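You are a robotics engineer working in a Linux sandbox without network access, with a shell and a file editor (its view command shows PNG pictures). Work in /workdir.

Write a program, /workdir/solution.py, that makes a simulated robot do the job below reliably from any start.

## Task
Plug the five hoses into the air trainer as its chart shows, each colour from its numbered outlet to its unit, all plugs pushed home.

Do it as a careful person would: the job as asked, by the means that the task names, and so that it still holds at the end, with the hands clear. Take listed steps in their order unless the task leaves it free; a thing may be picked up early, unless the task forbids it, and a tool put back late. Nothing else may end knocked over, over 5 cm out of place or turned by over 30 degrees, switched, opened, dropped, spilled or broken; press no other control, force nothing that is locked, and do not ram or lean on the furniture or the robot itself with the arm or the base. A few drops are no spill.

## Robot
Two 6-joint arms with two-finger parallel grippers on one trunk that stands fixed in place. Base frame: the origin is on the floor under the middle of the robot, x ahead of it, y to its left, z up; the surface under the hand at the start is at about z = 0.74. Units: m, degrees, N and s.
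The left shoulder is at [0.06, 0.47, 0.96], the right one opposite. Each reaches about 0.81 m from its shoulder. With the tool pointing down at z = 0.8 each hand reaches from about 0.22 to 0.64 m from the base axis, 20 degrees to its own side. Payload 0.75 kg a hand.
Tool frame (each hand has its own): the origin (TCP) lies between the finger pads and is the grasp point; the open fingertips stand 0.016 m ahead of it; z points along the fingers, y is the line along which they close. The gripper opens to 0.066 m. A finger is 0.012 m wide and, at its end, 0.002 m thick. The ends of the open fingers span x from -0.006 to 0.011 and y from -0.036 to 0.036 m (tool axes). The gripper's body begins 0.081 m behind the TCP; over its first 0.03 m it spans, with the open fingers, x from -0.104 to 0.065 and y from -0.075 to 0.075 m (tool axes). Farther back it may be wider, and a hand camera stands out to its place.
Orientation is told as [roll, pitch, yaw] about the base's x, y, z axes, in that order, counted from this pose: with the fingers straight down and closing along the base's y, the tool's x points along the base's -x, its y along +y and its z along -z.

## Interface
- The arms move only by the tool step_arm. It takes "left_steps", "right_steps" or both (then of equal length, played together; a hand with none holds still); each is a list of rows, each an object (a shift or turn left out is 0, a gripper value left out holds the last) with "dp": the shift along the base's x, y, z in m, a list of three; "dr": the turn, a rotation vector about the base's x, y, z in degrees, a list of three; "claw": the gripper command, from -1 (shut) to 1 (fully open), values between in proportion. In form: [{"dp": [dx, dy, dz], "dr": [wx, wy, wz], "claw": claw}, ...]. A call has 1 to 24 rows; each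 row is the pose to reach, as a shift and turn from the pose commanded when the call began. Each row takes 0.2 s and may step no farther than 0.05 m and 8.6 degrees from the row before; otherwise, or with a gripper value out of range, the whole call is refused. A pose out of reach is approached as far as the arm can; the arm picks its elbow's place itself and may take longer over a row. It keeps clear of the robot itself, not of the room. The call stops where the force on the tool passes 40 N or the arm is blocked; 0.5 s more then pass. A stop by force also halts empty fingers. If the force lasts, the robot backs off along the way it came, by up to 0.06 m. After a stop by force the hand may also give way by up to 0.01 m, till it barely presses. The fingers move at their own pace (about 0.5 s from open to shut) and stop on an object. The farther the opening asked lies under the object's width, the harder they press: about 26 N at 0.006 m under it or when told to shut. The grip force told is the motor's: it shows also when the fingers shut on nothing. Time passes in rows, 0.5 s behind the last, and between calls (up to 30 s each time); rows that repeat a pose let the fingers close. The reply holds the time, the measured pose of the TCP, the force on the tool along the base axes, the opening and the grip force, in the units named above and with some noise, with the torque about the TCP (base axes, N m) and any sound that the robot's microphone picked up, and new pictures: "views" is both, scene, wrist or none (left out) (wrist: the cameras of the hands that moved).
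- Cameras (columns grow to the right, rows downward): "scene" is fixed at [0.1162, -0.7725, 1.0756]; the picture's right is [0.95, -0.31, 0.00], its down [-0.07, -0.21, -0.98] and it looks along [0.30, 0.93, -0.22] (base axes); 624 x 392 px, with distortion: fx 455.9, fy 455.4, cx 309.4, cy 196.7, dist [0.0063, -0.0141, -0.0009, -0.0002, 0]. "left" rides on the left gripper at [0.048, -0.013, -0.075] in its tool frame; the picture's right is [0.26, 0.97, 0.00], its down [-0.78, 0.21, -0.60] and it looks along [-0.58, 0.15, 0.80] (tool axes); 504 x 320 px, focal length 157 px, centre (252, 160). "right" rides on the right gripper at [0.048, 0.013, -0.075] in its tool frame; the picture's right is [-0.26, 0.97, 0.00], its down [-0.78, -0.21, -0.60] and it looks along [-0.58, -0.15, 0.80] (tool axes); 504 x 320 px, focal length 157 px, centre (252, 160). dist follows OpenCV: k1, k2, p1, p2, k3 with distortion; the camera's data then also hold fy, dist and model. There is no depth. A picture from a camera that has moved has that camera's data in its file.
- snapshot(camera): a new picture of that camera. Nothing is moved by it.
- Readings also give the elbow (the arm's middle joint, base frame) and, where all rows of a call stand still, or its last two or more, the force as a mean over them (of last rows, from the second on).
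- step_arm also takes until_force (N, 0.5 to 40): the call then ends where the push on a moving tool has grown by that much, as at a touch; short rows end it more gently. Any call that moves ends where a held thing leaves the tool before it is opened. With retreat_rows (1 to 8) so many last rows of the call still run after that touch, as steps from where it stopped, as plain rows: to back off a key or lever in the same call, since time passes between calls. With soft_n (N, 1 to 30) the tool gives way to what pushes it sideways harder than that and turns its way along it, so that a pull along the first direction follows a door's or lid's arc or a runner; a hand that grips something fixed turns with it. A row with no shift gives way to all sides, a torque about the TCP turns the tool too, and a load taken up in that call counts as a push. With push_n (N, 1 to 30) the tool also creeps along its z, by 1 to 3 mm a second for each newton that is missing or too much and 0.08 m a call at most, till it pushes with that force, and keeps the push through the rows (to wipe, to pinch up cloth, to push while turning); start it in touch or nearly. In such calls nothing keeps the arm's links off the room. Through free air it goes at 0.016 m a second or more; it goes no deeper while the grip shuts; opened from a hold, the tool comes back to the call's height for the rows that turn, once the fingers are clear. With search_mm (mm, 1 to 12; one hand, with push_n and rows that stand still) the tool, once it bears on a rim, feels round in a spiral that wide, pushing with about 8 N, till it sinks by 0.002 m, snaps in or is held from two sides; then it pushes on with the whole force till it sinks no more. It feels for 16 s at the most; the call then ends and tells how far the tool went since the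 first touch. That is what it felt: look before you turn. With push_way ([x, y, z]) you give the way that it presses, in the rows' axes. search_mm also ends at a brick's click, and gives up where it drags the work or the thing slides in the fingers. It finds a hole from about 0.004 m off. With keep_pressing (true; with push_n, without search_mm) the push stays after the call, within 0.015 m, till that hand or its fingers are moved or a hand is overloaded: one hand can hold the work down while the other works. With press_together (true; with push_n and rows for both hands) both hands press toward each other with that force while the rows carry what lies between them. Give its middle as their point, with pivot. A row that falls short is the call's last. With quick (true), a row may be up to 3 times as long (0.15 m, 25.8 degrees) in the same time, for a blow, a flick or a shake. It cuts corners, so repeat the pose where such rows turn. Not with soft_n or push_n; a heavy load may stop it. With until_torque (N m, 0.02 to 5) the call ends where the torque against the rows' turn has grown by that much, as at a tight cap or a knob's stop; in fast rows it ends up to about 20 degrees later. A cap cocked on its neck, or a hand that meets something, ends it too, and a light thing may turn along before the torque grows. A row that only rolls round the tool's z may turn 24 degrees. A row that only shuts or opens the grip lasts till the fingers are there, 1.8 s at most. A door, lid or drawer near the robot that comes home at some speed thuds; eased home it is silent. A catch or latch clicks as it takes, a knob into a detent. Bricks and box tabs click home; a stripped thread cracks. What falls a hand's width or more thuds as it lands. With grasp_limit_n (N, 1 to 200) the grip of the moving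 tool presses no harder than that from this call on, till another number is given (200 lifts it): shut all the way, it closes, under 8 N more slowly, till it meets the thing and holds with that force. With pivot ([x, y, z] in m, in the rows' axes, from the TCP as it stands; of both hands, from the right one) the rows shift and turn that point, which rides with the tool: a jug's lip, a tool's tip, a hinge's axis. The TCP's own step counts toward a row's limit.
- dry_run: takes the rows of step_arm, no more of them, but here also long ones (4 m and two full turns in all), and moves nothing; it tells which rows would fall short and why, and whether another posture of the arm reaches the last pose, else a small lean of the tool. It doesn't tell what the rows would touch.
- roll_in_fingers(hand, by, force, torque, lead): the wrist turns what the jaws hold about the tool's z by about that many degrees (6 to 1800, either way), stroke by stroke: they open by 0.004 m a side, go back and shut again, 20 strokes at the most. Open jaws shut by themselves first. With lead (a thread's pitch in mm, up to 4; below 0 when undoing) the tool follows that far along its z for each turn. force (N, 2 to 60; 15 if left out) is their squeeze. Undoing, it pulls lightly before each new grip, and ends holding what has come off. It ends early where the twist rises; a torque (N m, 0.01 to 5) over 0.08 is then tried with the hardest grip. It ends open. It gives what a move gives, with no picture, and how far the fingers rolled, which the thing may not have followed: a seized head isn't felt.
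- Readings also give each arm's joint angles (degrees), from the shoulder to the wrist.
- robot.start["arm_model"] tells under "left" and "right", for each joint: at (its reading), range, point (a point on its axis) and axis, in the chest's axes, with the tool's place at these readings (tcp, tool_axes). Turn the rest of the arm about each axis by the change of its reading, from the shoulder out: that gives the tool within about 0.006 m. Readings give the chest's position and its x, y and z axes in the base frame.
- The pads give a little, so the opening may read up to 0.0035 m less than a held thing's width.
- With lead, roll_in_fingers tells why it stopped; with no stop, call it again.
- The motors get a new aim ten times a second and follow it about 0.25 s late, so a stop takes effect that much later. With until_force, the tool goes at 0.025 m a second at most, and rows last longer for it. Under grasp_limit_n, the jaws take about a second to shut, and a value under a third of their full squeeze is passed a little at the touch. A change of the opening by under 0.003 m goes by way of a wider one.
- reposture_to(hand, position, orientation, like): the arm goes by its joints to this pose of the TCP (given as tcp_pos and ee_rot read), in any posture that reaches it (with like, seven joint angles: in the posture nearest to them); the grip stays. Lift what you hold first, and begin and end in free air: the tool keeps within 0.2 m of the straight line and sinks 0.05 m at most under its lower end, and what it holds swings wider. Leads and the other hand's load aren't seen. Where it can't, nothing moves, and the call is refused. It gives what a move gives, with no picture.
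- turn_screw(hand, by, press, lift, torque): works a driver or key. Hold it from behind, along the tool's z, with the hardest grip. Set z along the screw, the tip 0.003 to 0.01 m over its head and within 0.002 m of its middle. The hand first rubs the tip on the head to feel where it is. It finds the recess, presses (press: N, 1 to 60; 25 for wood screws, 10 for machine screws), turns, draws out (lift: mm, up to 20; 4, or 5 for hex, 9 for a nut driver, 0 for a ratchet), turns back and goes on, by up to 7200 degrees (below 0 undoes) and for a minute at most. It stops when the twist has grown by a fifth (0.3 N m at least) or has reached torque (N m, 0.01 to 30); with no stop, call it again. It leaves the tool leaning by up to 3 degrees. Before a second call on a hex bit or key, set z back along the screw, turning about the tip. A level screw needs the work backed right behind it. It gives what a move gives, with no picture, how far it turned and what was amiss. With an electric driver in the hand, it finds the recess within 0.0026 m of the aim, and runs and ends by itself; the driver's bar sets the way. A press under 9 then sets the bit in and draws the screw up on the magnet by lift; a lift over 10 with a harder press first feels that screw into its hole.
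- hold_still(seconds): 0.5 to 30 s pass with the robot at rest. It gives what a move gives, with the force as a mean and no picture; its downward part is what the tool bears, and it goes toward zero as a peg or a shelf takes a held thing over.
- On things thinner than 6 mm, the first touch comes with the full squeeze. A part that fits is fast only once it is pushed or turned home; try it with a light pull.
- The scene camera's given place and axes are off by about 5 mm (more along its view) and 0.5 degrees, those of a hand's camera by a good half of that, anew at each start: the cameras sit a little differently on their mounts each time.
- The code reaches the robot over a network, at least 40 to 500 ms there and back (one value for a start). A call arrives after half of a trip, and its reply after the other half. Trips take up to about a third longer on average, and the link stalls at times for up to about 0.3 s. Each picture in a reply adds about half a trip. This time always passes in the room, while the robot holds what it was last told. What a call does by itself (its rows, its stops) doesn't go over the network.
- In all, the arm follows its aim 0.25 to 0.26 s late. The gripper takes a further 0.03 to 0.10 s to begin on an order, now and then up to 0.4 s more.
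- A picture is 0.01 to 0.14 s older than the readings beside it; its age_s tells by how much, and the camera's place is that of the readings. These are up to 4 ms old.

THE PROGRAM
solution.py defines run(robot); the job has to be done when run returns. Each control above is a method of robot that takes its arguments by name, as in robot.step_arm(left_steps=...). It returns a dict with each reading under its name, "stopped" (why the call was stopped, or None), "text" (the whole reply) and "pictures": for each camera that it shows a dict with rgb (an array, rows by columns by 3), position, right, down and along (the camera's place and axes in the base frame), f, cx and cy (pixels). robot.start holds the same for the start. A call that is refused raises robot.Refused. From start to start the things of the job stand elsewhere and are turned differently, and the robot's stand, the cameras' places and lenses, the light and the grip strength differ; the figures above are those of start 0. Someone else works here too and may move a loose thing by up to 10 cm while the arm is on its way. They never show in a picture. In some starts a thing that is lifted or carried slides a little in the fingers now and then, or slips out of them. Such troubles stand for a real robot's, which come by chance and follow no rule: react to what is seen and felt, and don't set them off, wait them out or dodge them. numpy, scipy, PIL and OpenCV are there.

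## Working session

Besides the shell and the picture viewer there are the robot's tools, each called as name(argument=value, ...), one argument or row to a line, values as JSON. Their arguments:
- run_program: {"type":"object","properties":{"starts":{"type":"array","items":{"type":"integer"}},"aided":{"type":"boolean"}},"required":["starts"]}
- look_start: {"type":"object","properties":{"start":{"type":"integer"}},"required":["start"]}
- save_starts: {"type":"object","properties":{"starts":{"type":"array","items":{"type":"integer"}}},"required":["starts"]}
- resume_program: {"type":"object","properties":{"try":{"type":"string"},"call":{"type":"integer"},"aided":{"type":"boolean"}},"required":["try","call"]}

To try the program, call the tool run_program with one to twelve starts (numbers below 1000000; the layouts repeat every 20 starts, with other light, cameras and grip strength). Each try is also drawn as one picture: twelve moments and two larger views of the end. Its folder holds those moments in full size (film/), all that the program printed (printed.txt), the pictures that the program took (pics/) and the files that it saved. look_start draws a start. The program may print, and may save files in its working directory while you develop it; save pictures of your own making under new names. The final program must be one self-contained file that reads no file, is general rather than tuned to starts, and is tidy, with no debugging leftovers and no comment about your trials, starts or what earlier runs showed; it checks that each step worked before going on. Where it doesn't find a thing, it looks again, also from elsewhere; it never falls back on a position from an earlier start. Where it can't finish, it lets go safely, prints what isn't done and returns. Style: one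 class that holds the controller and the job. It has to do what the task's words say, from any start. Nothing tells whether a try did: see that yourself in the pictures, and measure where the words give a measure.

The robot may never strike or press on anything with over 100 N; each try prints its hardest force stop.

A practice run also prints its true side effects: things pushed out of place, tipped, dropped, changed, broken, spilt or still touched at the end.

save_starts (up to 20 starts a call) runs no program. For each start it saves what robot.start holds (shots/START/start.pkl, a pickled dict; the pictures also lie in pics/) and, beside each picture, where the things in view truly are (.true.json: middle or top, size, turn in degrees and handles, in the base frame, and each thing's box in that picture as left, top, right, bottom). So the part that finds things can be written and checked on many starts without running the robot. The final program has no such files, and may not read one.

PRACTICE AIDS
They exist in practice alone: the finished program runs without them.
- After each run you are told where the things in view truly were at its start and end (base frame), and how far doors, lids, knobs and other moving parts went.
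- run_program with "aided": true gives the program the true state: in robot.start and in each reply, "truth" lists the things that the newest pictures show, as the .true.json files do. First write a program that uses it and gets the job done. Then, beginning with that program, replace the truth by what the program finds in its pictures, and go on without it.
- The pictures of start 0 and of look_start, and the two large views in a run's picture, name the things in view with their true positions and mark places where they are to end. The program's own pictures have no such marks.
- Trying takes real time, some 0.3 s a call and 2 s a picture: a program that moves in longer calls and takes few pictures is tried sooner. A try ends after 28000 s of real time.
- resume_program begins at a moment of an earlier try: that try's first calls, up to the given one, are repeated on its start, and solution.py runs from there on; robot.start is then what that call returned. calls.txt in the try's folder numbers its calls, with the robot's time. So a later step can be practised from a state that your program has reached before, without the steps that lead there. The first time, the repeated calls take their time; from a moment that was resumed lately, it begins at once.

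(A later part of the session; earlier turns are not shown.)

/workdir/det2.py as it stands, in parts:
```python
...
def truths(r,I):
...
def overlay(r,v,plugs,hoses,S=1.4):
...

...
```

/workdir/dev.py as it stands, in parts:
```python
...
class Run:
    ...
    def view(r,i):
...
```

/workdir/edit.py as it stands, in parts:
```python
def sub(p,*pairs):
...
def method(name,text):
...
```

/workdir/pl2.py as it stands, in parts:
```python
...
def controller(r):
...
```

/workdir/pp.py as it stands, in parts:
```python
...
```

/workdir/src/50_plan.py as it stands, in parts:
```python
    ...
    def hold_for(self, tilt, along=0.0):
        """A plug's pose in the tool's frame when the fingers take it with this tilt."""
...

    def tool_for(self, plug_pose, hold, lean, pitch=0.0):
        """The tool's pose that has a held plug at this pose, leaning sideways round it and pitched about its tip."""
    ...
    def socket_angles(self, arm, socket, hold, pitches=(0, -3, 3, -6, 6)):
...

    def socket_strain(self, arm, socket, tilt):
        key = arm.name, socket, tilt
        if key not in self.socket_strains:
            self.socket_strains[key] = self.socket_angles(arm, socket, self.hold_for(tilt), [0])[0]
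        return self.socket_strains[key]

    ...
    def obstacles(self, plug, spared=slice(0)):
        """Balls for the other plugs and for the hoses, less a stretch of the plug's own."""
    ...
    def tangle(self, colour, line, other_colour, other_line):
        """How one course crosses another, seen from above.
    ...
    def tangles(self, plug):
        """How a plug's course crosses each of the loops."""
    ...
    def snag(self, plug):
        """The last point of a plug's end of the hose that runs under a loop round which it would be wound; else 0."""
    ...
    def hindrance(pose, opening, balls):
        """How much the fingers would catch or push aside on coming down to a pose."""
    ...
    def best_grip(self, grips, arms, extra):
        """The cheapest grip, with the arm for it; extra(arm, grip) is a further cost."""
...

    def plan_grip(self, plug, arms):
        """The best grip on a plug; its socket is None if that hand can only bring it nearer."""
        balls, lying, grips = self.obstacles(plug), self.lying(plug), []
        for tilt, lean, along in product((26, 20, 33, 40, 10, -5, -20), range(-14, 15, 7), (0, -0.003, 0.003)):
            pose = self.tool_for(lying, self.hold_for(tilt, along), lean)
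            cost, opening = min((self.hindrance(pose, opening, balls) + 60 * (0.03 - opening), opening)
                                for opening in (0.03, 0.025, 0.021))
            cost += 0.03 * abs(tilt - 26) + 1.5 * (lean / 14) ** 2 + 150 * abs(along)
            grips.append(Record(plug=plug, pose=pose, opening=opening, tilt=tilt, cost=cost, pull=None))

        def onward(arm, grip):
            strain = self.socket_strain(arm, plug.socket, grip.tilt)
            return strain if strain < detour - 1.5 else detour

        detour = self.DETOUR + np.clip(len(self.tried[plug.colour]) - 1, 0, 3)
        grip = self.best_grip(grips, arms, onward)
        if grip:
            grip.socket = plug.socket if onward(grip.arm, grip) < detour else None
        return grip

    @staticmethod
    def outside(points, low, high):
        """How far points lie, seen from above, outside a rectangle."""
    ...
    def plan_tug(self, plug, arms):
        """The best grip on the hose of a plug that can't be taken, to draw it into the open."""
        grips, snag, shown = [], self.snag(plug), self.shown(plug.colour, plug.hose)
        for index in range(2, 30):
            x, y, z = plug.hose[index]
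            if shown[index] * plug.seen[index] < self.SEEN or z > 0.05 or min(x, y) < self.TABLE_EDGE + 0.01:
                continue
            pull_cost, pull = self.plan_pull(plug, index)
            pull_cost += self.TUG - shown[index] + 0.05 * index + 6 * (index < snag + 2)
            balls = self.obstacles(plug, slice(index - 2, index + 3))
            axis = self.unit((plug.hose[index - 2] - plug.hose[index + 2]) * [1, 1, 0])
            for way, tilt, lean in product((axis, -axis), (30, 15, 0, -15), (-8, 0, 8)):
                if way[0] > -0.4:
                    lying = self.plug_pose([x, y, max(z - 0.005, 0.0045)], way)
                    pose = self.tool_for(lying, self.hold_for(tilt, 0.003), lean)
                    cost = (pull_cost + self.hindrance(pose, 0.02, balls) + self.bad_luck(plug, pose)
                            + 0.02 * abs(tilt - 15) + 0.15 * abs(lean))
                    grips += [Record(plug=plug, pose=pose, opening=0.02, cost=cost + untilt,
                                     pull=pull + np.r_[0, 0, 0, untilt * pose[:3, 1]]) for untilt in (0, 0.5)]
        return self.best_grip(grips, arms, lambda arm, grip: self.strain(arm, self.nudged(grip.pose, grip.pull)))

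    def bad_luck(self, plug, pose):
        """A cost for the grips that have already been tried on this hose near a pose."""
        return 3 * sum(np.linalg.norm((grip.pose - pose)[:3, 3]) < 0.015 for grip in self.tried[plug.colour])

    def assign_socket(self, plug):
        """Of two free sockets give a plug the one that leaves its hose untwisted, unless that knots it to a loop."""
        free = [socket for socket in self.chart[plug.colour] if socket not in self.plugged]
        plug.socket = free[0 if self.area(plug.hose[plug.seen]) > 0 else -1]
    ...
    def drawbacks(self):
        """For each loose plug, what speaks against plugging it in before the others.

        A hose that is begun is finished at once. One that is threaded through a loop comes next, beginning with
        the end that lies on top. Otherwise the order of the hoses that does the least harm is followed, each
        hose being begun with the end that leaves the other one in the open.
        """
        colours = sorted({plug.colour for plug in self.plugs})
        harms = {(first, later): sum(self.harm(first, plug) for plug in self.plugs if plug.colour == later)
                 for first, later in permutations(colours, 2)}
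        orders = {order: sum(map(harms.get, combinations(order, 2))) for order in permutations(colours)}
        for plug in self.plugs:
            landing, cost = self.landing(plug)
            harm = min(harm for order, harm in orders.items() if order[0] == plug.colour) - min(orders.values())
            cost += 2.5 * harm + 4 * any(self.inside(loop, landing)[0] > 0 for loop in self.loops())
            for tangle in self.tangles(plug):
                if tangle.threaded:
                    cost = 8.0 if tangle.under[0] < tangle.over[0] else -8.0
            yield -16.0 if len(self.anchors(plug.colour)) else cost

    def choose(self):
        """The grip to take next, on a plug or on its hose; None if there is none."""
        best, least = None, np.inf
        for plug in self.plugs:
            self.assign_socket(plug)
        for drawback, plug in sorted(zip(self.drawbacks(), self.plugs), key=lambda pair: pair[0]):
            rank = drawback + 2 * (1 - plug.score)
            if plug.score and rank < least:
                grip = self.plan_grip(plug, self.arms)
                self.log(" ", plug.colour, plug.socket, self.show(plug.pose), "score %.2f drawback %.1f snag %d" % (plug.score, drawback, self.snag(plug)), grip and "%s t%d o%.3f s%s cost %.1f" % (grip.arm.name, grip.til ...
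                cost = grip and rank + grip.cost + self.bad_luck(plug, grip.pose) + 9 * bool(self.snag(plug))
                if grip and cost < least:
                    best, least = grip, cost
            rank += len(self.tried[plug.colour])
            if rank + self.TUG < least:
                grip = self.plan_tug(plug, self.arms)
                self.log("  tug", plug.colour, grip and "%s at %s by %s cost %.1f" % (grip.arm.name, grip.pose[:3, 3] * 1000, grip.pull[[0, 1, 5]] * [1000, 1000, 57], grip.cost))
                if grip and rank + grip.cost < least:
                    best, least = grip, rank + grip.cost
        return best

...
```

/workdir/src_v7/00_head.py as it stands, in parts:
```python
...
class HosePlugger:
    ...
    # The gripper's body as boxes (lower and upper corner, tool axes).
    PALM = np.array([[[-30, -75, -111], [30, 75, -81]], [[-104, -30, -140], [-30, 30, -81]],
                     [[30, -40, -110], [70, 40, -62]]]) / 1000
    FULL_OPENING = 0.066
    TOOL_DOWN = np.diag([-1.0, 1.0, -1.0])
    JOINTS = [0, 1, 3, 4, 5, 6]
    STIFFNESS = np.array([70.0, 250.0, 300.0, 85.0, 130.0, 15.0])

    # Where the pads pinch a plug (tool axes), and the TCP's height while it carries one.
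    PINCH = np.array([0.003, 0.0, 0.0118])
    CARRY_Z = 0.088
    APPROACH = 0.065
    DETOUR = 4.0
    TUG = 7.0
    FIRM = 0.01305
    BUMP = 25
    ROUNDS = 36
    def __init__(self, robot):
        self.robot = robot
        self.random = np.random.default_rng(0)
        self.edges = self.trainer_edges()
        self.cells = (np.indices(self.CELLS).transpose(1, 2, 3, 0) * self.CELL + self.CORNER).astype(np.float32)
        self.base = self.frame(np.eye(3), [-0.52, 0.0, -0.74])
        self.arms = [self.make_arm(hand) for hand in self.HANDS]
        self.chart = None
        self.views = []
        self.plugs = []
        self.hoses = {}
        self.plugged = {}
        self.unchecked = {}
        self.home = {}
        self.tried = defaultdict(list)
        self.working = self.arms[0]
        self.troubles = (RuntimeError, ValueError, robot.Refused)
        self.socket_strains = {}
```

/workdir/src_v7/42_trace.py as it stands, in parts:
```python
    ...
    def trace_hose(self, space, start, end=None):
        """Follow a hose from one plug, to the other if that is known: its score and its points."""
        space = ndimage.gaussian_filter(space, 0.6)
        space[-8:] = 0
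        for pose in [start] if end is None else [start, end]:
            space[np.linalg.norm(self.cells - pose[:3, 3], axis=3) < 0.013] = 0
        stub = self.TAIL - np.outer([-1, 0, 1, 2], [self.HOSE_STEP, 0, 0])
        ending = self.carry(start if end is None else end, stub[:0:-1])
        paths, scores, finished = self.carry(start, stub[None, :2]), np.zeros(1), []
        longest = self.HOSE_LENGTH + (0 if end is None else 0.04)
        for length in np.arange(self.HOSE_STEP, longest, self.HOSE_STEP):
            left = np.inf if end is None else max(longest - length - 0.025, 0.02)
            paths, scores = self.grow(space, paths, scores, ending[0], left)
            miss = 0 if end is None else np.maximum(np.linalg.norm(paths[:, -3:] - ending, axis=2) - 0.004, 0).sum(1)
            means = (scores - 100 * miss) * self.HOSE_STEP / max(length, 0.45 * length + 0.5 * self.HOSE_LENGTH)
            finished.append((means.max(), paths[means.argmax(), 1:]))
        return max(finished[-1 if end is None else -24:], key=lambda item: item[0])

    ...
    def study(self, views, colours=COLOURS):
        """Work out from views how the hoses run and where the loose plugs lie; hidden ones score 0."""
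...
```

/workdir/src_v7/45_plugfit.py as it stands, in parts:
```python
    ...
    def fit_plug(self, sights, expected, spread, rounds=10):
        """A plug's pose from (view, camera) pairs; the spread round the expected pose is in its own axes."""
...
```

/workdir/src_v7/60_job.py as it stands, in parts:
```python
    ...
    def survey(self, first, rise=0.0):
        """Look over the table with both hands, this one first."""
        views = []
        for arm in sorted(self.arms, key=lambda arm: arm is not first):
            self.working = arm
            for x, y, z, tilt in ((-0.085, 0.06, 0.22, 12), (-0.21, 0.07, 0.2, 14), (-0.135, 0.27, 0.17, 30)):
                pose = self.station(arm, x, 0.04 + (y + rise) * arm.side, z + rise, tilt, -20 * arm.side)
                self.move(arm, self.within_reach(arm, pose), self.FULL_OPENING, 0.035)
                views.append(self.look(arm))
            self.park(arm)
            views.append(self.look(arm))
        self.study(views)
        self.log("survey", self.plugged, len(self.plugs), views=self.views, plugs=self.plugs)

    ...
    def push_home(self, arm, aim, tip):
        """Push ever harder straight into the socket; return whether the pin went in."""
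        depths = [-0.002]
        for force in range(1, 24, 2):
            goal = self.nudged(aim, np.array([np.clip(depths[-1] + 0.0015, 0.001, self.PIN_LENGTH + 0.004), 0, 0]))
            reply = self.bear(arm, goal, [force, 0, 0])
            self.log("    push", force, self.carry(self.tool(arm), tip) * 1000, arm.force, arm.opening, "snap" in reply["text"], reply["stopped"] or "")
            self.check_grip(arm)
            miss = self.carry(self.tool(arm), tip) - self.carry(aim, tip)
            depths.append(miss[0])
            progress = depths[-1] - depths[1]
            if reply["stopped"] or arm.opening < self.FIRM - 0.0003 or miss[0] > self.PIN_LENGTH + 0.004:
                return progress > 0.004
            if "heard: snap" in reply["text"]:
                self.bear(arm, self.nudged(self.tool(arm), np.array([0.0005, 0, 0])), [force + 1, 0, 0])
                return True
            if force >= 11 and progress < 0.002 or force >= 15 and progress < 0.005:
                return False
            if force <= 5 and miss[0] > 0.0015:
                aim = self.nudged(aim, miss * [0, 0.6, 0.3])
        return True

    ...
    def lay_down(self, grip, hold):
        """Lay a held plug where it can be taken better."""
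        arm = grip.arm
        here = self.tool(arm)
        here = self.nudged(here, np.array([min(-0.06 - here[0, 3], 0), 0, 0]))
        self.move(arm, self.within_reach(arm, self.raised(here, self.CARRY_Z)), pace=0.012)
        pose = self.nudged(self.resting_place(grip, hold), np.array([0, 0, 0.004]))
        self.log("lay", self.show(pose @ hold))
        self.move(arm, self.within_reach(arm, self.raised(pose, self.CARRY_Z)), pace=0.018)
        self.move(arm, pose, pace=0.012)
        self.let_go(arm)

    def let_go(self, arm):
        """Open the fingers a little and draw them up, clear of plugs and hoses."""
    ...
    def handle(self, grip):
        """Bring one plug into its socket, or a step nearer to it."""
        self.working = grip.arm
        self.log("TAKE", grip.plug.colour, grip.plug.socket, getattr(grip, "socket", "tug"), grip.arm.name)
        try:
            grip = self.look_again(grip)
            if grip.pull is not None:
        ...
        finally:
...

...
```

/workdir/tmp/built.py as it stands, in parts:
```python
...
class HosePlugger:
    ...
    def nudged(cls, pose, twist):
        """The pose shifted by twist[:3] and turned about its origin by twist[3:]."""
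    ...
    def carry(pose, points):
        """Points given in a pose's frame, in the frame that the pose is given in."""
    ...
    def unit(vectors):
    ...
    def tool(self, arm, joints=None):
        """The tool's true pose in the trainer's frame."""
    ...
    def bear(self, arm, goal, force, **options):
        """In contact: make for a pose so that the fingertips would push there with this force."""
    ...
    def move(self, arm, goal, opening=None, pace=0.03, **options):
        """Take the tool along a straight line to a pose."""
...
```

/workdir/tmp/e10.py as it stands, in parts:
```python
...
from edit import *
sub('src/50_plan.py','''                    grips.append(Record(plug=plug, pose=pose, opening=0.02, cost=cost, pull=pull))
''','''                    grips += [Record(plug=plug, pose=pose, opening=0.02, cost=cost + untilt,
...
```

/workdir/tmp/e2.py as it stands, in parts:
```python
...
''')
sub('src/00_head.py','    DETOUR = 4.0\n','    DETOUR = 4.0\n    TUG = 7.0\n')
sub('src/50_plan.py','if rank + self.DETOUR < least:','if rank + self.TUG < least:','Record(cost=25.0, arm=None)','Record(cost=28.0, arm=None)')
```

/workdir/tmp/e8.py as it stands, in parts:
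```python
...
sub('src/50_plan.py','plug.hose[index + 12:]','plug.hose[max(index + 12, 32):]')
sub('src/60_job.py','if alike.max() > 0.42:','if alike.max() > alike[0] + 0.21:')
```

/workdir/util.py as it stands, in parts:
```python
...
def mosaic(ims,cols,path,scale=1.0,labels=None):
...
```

View /workdir/tmp/m.png

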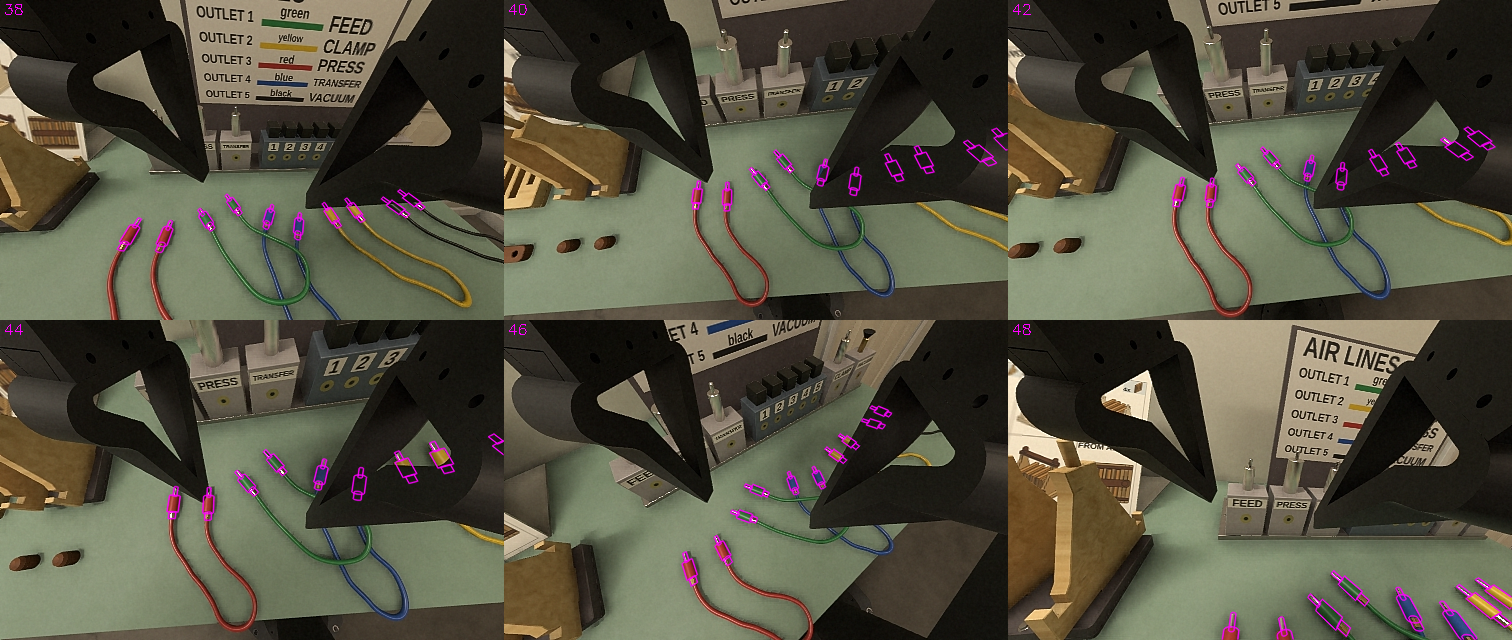

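```bash
cd /workdir && cat src/45_plugfit.py; cat > t67.py <<'E'
from pl2 import *
import re
np.set_printoptions(precision=1,linewidth=200,suppress=True)
for n in sys.argv[1:]:
    r=Run(n);s=controller(r);T={}
    for l in open(r.dir+'/dev.txt'):
        m=re.match(r'(\d+) hold .*true\((\S+) (\S+) (\S+)',l)
        if m: T[int(m[1])]=np.array([float(x) for x in m.groups()[1:]])
    out=[]
    for k,i,P in r.notes:
        if k=='hold' and i in T:
            v=r.view(i);h=np.linalg.inv(v.tool)@P[0];sight=s.unit(h[:3,3]-v.mount[:3,3])
            g=s.fit_plug([(v,v.mount)],h,[.005,.0004,.005,.001,.07,.02],20)
            tr=s.carry(np.linalg.inv(v.tool),T[i]/1000)
            out.append('%.1f/%.1f'%((g-h)[:3,3]@sight*1000,(tr-h[:3,3])@sight*1000))
    print(n,' '.join(out),flush=True)
E
python t67.py 023_start74 023_start62 023_start64 023_start67 023_start78 020_start1 021_start21 022_start43
```

```text
    # ------------------------------------------------------- a plug's exact pose

    def plug_outlines(self, view, camera, pose):
        """The rim points of each of a plug's cylinders in a picture."""
        angles = np.linspace(0, 2 * np.pi, 20, endpoint=False)
        return [self.project(view, self.carry(pose, np.vstack(
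            [np.c_[np.full(20, x), radius * np.cos(angles), radius * np.sin(angles)] for x in ends])), camera)
            for *ends, radius in self.PLUG]

    def plug_layers(self, view, camera, pose, pixels):
        """The share of each pixel that shows each cylinder and, last, the background."""
        outlines = self.plug_outlines(view, camera, pose)
        eye = (camera[:3, 3] - pose[:3, 3]) @ pose[:3, 0]
        layers = np.ones((len(outlines) + 1, *pixels.shape[:-1]))
        for part in np.argsort(np.maximum(self.PLUG[:, 0] - eye, eye - self.PLUG[:, 1])):
            layers[part] = layers[-1] * (0.5 - 0.5 * np.tanh(self.hull_distance(pixels, outlines[part]) / 0.8))
            layers[-1] -= layers[part]
        return layers

    def plug_evidence(self, view, camera, pose):
        """Normal equations that draw a plug's outlines onto the colour edges near them."""
        corners = np.vstack(self.plug_outlines(view, camera, pose))
        left, top = np.maximum(corners.min(0) - 6, 0).astype(int)
        right, bottom = np.minimum(corners.max(0) + 7, view.image.shape[1::-1]).astype(int)
        if right < left + 8 or bottom < top + 8 or (right - left) * (bottom - top) > 30000:
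            return np.zeros((6, 6)), np.zeros(6)
        pixels = np.stack(np.meshgrid(np.arange(left, right), np.arange(top, bottom)), -1).astype(float)
        image = view.image[top:bottom, left:right]
        image = (image - 0.5 * image.mean(2, keepdims=True)) / (image.mean() + 10)
        layers, slope = self.slopes(lambda change: self.plug_layers(
            view, camera, pose @ self.nudged(np.eye(4), change), pixels), np.zeros(6), 1e-5)
        cores = [layer[..., None] ** 4 + 1e-12 for layer in layers]
        colours = np.array([cv2.GaussianBlur(image * core, (0, 0), 1.3)
                            / cv2.GaussianBlur(core, (0, 0), 1.3)[..., None] for core in cores])
        miss = image - (colours * layers[..., None]).sum(0)
        slope = np.einsum("lyxc,lyxp->yxcp", colours, slope)
        trust = view.unhidden[top:bottom, left:right] * (layers[0] < 0.03) / (1 + (miss ** 2).sum(2) / 0.25 ** 2)
        weighted = (slope * trust[..., None, None]).reshape(-1, 6).T / 0.25 ** 2
        return weighted @ slope.reshape(-1, 6), weighted @ miss.ravel()

    def fit_plug(self, sights, expected, spread, rounds=10):
        """A plug's pose from (view, camera) pairs; the spread round the expected pose is in its own axes."""
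        pose, precision = expected, np.diag(np.array(spread) ** -2.0)
        for _ in range(rounds):
            evidence = [self.plug_evidence(view, camera, pose) for view, camera in sights]
            information = sum(item[0] for item in evidence) + precision
            pull = sum(item[1] for item in evidence) + precision @ self.twist(np.eye(4), np.linalg.inv(pose) @ expected)
            change = np.linalg.solve(information, pull)
            pose = pose @ self.nudged(np.eye(4), 1.6 * change)
            if np.abs(change * [1, 1, 1, 0, 0.02, 0.02]).max() < 2e-5:
                break
        return pose
023_start74 2.3/0.2 1.3/-0.7 1.1/0.6 -3.8/-0.4 -0.7/0.5 1.0/-0.1 1.6/-0.4 -4.8/-7.1 -2.7/-6.5 3.7/1.1 -0.5/2.6 0.8/-0.1 3.4/0.7 2.4/0.1
023_start62 1.8/0.8 4.9/-0.7 1.0/-0.0 2.5/0.5 3.2/0.6 1.7/-0.1 2.3/-1.8 2.9/1.3 2.5/-0.4 3.1/-0.5
023_start64 3.0/-0.9 6.4/0.3 -0.7/-0.6 2.9/-0.4 3.2/-0.1 1.5/0.8 2.1/0.1 -2.2/1.9 3.8/-0.3
023_start67 2.9/-0.6 4.2/0.7 2.3/-0.4 2.0/-0.2 3.1/-0.3 3.0/0.0 0.4/-0.0 0.9/0.2 3.2/0.0 4.7/0.8
023_start78 2.4/-1.7 6.5/0.8 0.5/-0.2 0.4/-0.3 1.9/-1.5 2.1/0.6 3.5/-1.2 1.1/0.6 -4.2/1.5 3.0/-2.1 0.1/0.7 0.9/0.1
020_start1 0.7/-0.4 3.0/0.3 3.6/1.3 2.4/2.5 3.9/0.9 -1.5/1.9 -5.6/-4.7
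021_start21 3.7/-0.9 11.1/8.9 3.6/-0.7 1.3/-1.2 5.7/1.3 1.9/0.2 2.6/-1.0 5.0/-0.2 0.1/0.3 2.4/0.5 2.2/-0.6
022_start43 4.1/-0.3 2.9/-0.7 1.6/-0.2 1.3/-0.3 3.1/-0.5 4.3/1.1 2.8/1.2 1.0/0.8 0.1/0.1 -0.2/1.9
```

```bash
cd /workdir && cat >> pp.py <<'E'
print('---')
for a,b in((3,11),(3,13),(3,15),(1,15),(5,13)): print(a,b,np.sort([r['d'][b]-r['d'][a] for r in rows if (r['snap'] or r['res']=='in') and b in r['d'] and max(r['d'])>b])[:12].round(1))
E
python pp.py | sed -n '/---/,$p'
```

```text
---
3 11 [3.2 3.6 3.8 4.  4.1 4.2 4.4 4.4 4.7 4.9 5.1 5.2]
3 13 [3.8 4.4 5.4 5.6 5.8 5.8 6.1 6.2 6.2 6.5 6.5 6.5]
3 15 [4.9 6.4 6.4 6.5 7.  7.  7.3 7.5 7.7 7.8 7.9 7.9]
1 15 [5.2 7.  7.6 8.1 8.4 8.4 8.5 8.5 8.8 8.9 9.  9. ]
5 13 [2.7 3.2 3.3 3.5 3.6 3.6 3.9 4.  4.1 4.3 4.4 4.6]
```

```bash
cd /workdir && cat > e1.py <<'E'
from edit import *
sub('src/60_job.py',
'''            for x, y, z, tilt in ((-0.085, 0.06, 0.22, 12), (-0.21, 0.07, 0.2, 14), (-0.135, 0.27, 0.17, 30)):
''','''            for x, y, z, tilt in self.OUTLOOKS:
''',
'''        self.study(views)
''','''        self.study([view for view in views if view.located] or views)
''',
'''            progress = depths[-1] - depths[1]
            if reply["stopped"] or arm.opening < self.FIRM - 0.0003 or miss[0] > self.PIN_LENGTH + 0.004:
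                return progress > 0.004
            if "heard: snap" in reply["text"]:
                self.bear(arm, self.nudged(self.tool(arm), np.array([0.0005, 0, 0])), [force + 1, 0, 0])
                return True
            if force >= 11 and progress < 0.002 or force >= 15 and progress < 0.005:
                return False
''','''            progress = depths[-1] - depths[:3][-1]
            if reply["stopped"] or arm.opening < self.FIRM - 0.0003:
                return progress > 0.004
            if "heard: snap" in reply["text"]:
                self.bear(arm, self.nudged(self.tool(arm), np.array([0.0005, 0, 0])), [force + 1, 0, 0])
                return True
            if miss[0] > self.PIN_LENGTH + 0.004 or force >= 11 and progress < (0.0025 if force < 15 else 0.0045):
                return False
''')
sub('src/00_head.py','''    # Where the pads pinch''','''    # From where a hand looks over the table: x, the distance to its side, z and the tilt.
    OUTLOOKS = ((-0.085, 0.06, 0.22, 12), (-0.21, 0.07, 0.2, 14), (-0.17, 0.12, 0.16, -20), (-0.135, 0.27, 0.17, 30))

    # Where the pads pinch''')
sub('src/42_trace.py','''            means = (scores - 100 * miss) * self.HOSE_STEP / max(length, 0.45 * length + 0.5 * self.HOSE_LENGTH)
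''','''            credit = np.interp(length / self.HOSE_LENGTH, [0.6, 0.9, 1, 1.1], [0.72, 0.84, 1, 0.95])
            means = credit * (scores - 100 * miss) * self.HOSE_STEP / length
''')
method('socket_strain','''
    def socket_strain(self, arm, socket, tilt, along=0.0):
        key = arm.name, socket, tilt, along
        if key not in self.socket_strains:
            self.socket_strains[key] = self.socket_angles(arm, socket, self.hold_for(tilt, along), [0])[0]
        return self.socket_strains[key]
''')
method('plan_grip','''
    def plan_grip(self, plug, arms):
        """The best grip on a plug; its socket is None if that hand can only bring it nearer."""
        balls, lying, grips = self.obstacles(plug), self.lying(plug), []
        for tilt, lean, along in product((26, 20, 33, 40, 10, -5, -20), range(-14, 15, 7), (0, -0.003, 0.003, 0.006)):
            pose = self.tool_for(lying, self.hold_for(tilt, along), lean)
            cost, opening = min((self.hindrance(pose, opening, balls) + 60 * (0.03 - opening), opening)
                                for opening in (0.03, 0.025, 0.021))
            cost += 0.03 * abs(tilt - 26) + 1.5 * (lean / 14) ** 2 + (220 * along) ** 2 + self.bad_luck(plug, pose)
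            grips.append(Record(plug=plug, pose=pose, opening=opening, tilt=tilt, along=along, cost=cost, pull=None))

        def onward(arm, grip):
            strain = self.socket_strain(arm, plug.socket, grip.tilt - rise, grip.along)
            return strain if strain < detour - 1.5 else detour

        rise = 3 * int(np.degrees(plug.pose[2, 0] - lying[2, 0]) / 2.5)
        detour = self.DETOUR + np.clip(len(self.tried[plug.colour]) - 1, 0, 3)
        grip = self.best_grip(grips, arms, onward)
        if grip:
            grip.socket = plug.socket if onward(grip.arm, grip) < detour else None
        return grip
''')
method('bad_luck','''
    def bad_luck(self, plug, pose):
        """A cost for the grips that have already been tried on this hose near a pose, and more if turned alike."""
        changes = [grip.pose - pose for grip in self.tried[plug.colour]]
        return sum(2 + 1.5 * (np.abs(change[:3, :3]).max() < 0.08)
                   for change in changes if np.linalg.norm(change[:3, 3]) < 0.015)
''')
sub('src/50_plan.py','cost = 8.0 if tangle.under[0] < tangle.over[0] else -8.0','cost = 8.0 if tangle.under[0] < tangle.over[0] else -12.0',
'''                cost = grip and rank + grip.cost + self.bad_luck(plug, grip.pose) + 9 * bool(self.snag(plug))
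''','''                cost = grip and rank + grip.cost + np.interp(self.snag(plug), [0, 1, 14, 20], [0, 14, 14, 7])
''')
E
python e1.py && ./build.sh && (python th.py 0 > tmp/a.txt 2>&1 & python th.py 1 > tmp/b.txt 2>&1; wait); cat tmp/a.txt tmp/b.txt | sort; sh dv.sh 023_start78 470 512 170 | grep -v push | cut -c1-150; sh dv.sh 023_start63 470 510 170 | grep -v push | cut -c1-150
```

```text
021_start22 387 6 ['(-175 138 9 h112)', '(-217 147 9 h150)'] 3/-12 n47 | 3/-12 n47 | 3/-12 n47 | 3/-12 n47
021_start24 259 4 ['(-192 17 8 h127)', '(-234 17 9 h159)'] 6/-12 n47 | 6/-12 n47 | 6/-12 n46 | 6/-12 n47
022_start42 360 6 ['(-173 134 9 h116)', '(-214 146 9 h142)'] 3/-12 n48 | 3/-12 n47 | 3/-12 n48 | 3/-12 n45
022_start44 245 4 ['(-101 87 10 h59)', '(-165 114 9 h65)'] 6/-12 n47 | 6/-12 n48 | 6/-12 n47 | 6/-12 n47
022_start54 297 5 ['(-91 137 8 h41)', '(-118 176 8 h40)'] 3/21 n47 | 3/21 n47 | 3/21 n47 | 3/21 n47
023_start62 343 6 ['(-175 132 8 h118)', '(-218 140 9 h149)'] 3/-12 n47 | 0/8 n47 | 3/-12 n47 | 3/-12 n48
023_start64 235 4 ['(-188 15 8 h122)', '(-231 17 9 h157)'] 2/8 n45 | 2/8 n47 | 6/-12 n47 | 6/-12 n47
023_start64 286 5 ['(-189 14 8 h118)', '(-231 16 10 h159)'] 6/-12 n48 | 6/-12 n47 | 6/-12 n47 | 6/-12 n47
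023_start64 338 6 ['(-189 14 8 h123)', '(-230 16 10 h156)'] 6/-12 n47 | 2/0 n44 | 2/0 n47 | 6/-12 n47
023_start64 441 8 ['(-187 13 8 h123)', '(-231 16 9 h156)'] 2/0 n47 | 6/-12 n48 | 6/-12 n47 | 6/-12 n47
023_start74 405 6 ['(-160 150 9 h114)', '(-201 158 9 h150)'] 3/-12 n47 | 3/-12 n47 | 3/-12 n47 | 3/-12 n47
023_start74 435 6 ['(-161 150 9 h113)', '(-202 157 9 h150)'] 3/-12 n47 | 3/-12 n47 | 3/-12 n47 | 3/-12 n47
023_start74 544 7 ['(-161 148 9 h113)', '(-204 155 9 h152)'] 3/-12 n47 | 3/-12 n47 | 0/18 n36 | 3/-12 n47
477 seat 0 green 0.71 (-12.0 302.1 48.0 h1 p0) true(-12.0 303.0 48.0 h2 p0)
493 survey {9: 'black', 7: 'black', 8: 'yellow', 4: 'yellow', 6: 'blue', 2: 'blue', 3: 'green', 0: 'green'} 2
493   red 5 (-67.1 230.3 7.9 h11 p-2) score 0.69 drawback 0.0 snag 3 left t20 o0.025 s5 cost 2.2
493   tug red left at [-143.84  212.48   16.67] by [-75.   0.   0.] cost 11.3
493 TAKE red 5 5 left
496 again (-67.6 231.7 8.6 h10 p-6) 0.80
496 refined (-69.4 230.5 7.8 h9 p0) true(-69.0 230.7 8.0 h8 p0)
496   grip 20 0.025 5 cost 2.4 [-70.4  228.82  19.52]
501   at [ 0.39 -0.08 -0.21] [ 2.4 -3.1 -0.3]
501   at [ 0.39 -0.08 -0.21] [ 2.4 -3.1 -0.3]
502   closed 0.0136
509 hold 0.0136 (-24.7 12.4 46.4 h1 p-0) (-24.1 12.5 46.4 h-1 p-5) true(-24.0 12.0 44.2 h8 p-28)
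510 TROUBLE the left hand was stopped: stopped in row 4 (left hand): the arm was blocked; the commanded pose is now the measured one
511 ['heard: pop']
470 survey {9: 'black', 7: 'black', 8: 'yellow', 4: 'yellow', 6: 'blue', 2: 'blue', 3: 'green', 0: 'green'} 2
470   red 5 (-147.0 268.9 8.0 h-10 p3) score 0.78 drawback 0.0 snag 0 left t20 o0.030 sNone cost 4.3
470 TAKE red 5 None left
473 again (-146.7 267.6 8.2 h-3 p4) 0.88
473 refined (-148.3 268.3 7.7 h-6 p1) true(-148.0 268.2 7.0 h-6 p0)
473   grip 26 0.03 None cost 4.1 [-153.85  268.92   19.37]
478   at [ 1.3  -0.58  0.56] [-1.5  3.1  2. ]
478   at [ 1.3  -0.58  0.56] [-1.5  3.1  2. ]
479   closed 0.0134
483 lay (-180.0 71.3 11.5 h-29 p-0)
504 survey {9: 'black', 7: 'black', 8: 'yellow', 4: 'yellow', 6: 'blue', 2: 'blue', 3: 'green', 0: 'green'} 2
504   red 1 (-202.1 213.4 8.0 h21 p-3) score 0.86 drawback 1.5 snag 0 left t33 o0.030 s1 cost 0.7
504 TAKE red 1 1 left
508 again (-201.1 216.3 7.9 h18 p-0) 0.86
508 refined (-203.8 214.5 7.4 h18 p-0) true(-203.9 215.4 8.0 h17 p0)
508   grip 33 0.03 1 cost 0.3 [-210.29  212.37   19.06]
```

```bash
cd /workdir && cat > e2.py <<'E'
from edit import *
sub('src/50_plan.py','''        A hose that is begun is finished at once. One that is threaded through a loop comes next, beginning with
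        the end that lies on top. Otherwise the order of the hoses that does the least harm is followed, each
        hose being begun with the end that leaves the other one in the open.
''','''        A hose that is begun is finished at once. One that is threaded through a loop comes next, beginning with
        the end that lies on top, and then a plug that has just been laid ready. Otherwise the order of the hoses
        that does the least harm is followed, each being begun with the end that leaves the other in the open.
''','''            for tangle in self.tangles(plug):
                if tangle.threaded:
                    cost = 8.0''','''            if plug.socket == self.laid_for:
                cost = -6.0
            for tangle in self.tangles(plug):
                if tangle.threaded:
                    cost = 8.0''')
sub('src/00_head.py','''        self.working = self.arms[0]
''','''        self.laid_for = None
        self.working = self.arms[0]
''')
sub('src/60_job.py','''        self.move(arm, pose, pace=0.012)
        self.let_go(arm)
''','''        self.move(arm, pose, pace=0.012)
        self.let_go(arm)
        self.laid_for = grip.plug.socket
''','''        self.working = grip.arm
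''','''        self.working, self.laid_for = grip.arm, None
''')
E
python e2.py && ./build.sh && cat > t68.py <<'E'
from pl2 import *
ims=[];L=[]
for n in ('62','63','64'):
    r=Run('024_start'+n);s=controller(r);I=[x[1] for x in r.notes if x[0]=='survey'];V=[r.view(i) for i in I];s.plugged={};T=truths(r,I)
    for K in ((0,1,6,7),(0,1,4,6,7)):
        s.study([V[k+o] for o in (0,8) for k in K])
        print(n,' '.join('%.2f/%.1f'%(p.score,min(np.linalg.norm(p.pose[:3,3]+.002*p.pose[:3,0]-t[1]) for t in T)*1000) for p in s.plugs),[len(h) for h in s.hoses.values()])
        g=s.choose();print('  ',g.plug.colour,g.socket,g.cost)
        for j in (2,10):
            if n!='62': ims.append(overlay(r,V[j],s.plugs,s.hoses));L.append(n+str(K))
mosaic(ims,2,'tmp/m.png',1,L)
E
python t68.py > tmp/a.txt 2>&1 & cd /workdir; V=1 python pl2.py 023 78:493 64:695 74:419 64:249 2>&1 | cut -c1-150; wait; cat tmp/a.txt
```

```text
     red 5 (-67 230 8 h11) score 0.69 drawback 0.0 snag 2 left t20 o0.025 s5 cost 2.2
     tug red left at [-150.44  209.38   16.67] by [-75.   0.   0.] cost 11.2
78:493 4.1s 0.5s ('red', 5, 'left', 'cost 11.2', 'tug', '(-67 230 8 h11)', array([-0.07,  0.  ,  0.  ]))
     swap blue 2 [2]
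     blue 2 (-134 13 11 h46) score 0.72 drawback -16.0 snag 30 left t33 o0.030 s2 cost 3.1
     tug blue right at [-159.16  -14.17   16.3 ] by [-53.03  53.03  28.5 ] cost 13.5
64:695 3.0s 1.1s ('blue', 2, 'left', 'cost 3.1', 2, '(-134 13 11 h46)', False)
     swap green 3 [0, 3]
     swap green 0 [0, 3]
     green 3 (-160 150 8 h116) score 0.72 drawback -12.0 snag 0 left t20 o0.021 s3 cost 5.9
74:419 5.8s 0.2s ('green', 3, 'left', 'cost 5.9', 3, '(-160 150 8 h116)', False)
     swap blue 6 [2, 6]
     swap blue 2 [2, 6]
     blue 6 (-188 15 8 h123) score 0.79 drawback -12.0 snag 0 right t20 o0.021 s6 cost 6.1
64:249 7.2s 0.3s ('blue', 6, 'right', 'cost 6.1', 6, '(-188 15 8 h123)', False)
62 0.84/1.9 0.77/2.2 0.85/1.8 0.82/1.9 0.78/1.4 0.72/1.6 0.78/1.3 0.71/1.3 0.73/1.5 0.64/1.5 [47, 47, 47, 48, 47]
   black 9 4.111699840383382
62 0.84/2.1 0.83/1.8 0.85/2.0 0.81/1.9 0.78/1.3 0.73/1.7 0.80/1.6 0.71/1.2 0.78/1.3 0.73/1.6 [47, 47, 47, 48, 47]
   black 9 3.581195746946798
63 0.81/4.3 0.74/1.3 0.78/1.6 0.76/1.7 0.83/1.4 0.80/1.6 0.80/1.4 0.77/1.6 0.78/2.4 0.77/2.3 [47, 47, 49, 47, 46]
   black 7 0.9835660323809403
63 0.80/3.6 0.74/1.2 0.74/2.6 0.71/1.7 0.84/1.3 0.80/1.5 0.78/1.8 0.77/1.6 0.77/2.3 0.77/2.3 [46, 47, 46, 47, 47]
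   black 9 3.5528578859958113
64 0.82/1.0 0.82/1.8 0.83/1.8 0.81/2.0 0.86/1.6 0.83/0.8 0.83/1.2 0.80/0.7 0.87/2.4 0.81/2.7 [47, 47, 47, 47, 47]
   black 9 0.2758796625829418
64 0.86/1.6 0.81/0.9 0.84/1.8 0.84/2.0 0.86/1.7 0.83/0.8 0.86/1.1 0.82/0.7 0.88/2.5 0.81/2.3 [47, 47, 47, 47, 47]
   black 9 0.2758796625829418
```

View /workdir/tmp/m.png

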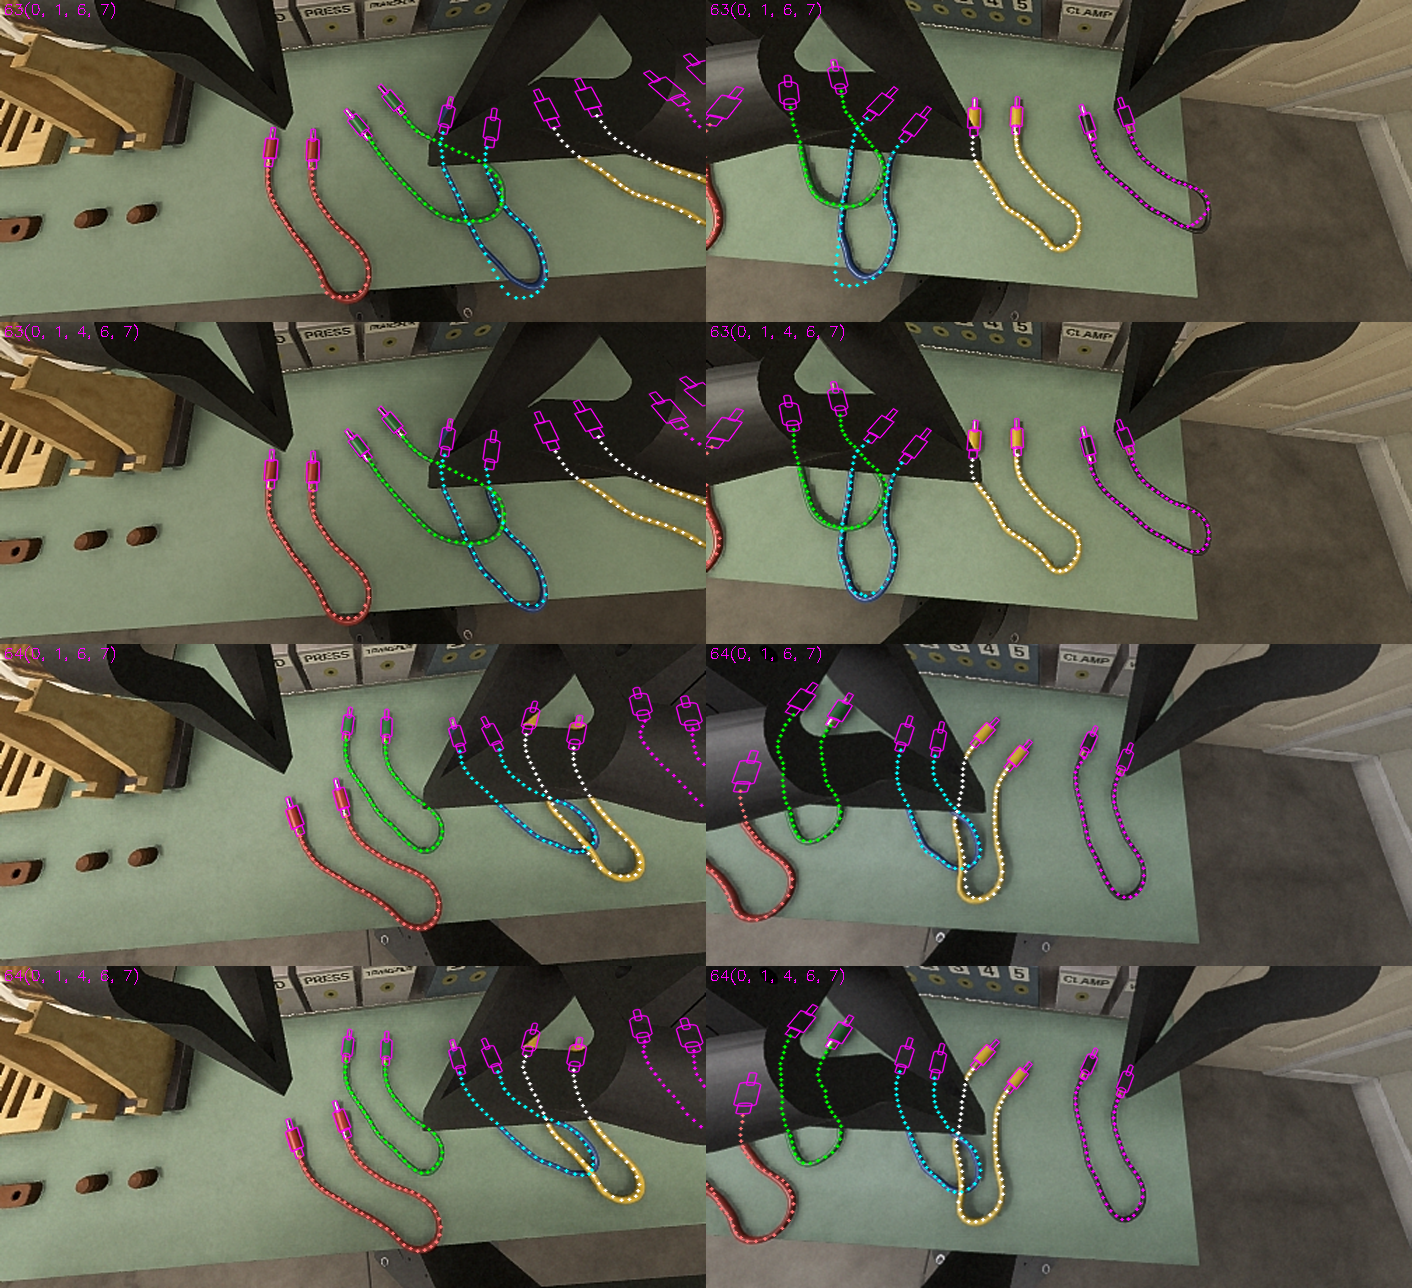

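```bash
cd /workdir && python - <<'E'
from edit import *
sub('src/60_job.py','''        views = []
        for arm in sorted(''','''        self.views = views = []
        for arm in sorted(''')
E
./build.sh; grep -n -A8 'def surveys' top.py; rm -rf src_v8; cp -r src src_v8; (nohup sh -c 'for i in $(seq 300); do cat /sys/fs/cgroup/memory.stat 2>/dev/null | head -1 || free -m; ps -eo rss,cmd | awk "/python/{s+=\$1}END{print s/1024}"; sleep 10; done' > tmp/mem.txt 2>&1 &)
```

```text
3:def surveys(r):
4-    S=[n[1] for n in r.notes if n[0]=='survey'];k=6 if '/017_' in r.dir else 8;return [S[i:i+k] for i in range(0,len(S),k)]
5-G=np.mgrid[.03:-.29:-.0012,.44:-.32:-.0012,.02:1][...,0].transpose(1,2,0)
6-def fused(r,I):
7-    acc=0;W=0
8-    for i in I:
9-        v=r.view(i);p=r.s.project(v,G);w=r.s.sample(v.clear,p)/np.linalg.norm(G-v.camera[:3,3],axis=2)**60*1e-30
10-        im=r.s.sample(v.image,p);im=im*(130/np.median(im[(w>0)&(G[...,0]<0)].mean(1)));acc=acc+im*w[...,None];W=W+w
11-    return (acc/(W[...,None]+1e-300)).clip(0,255).astype('u1')
```

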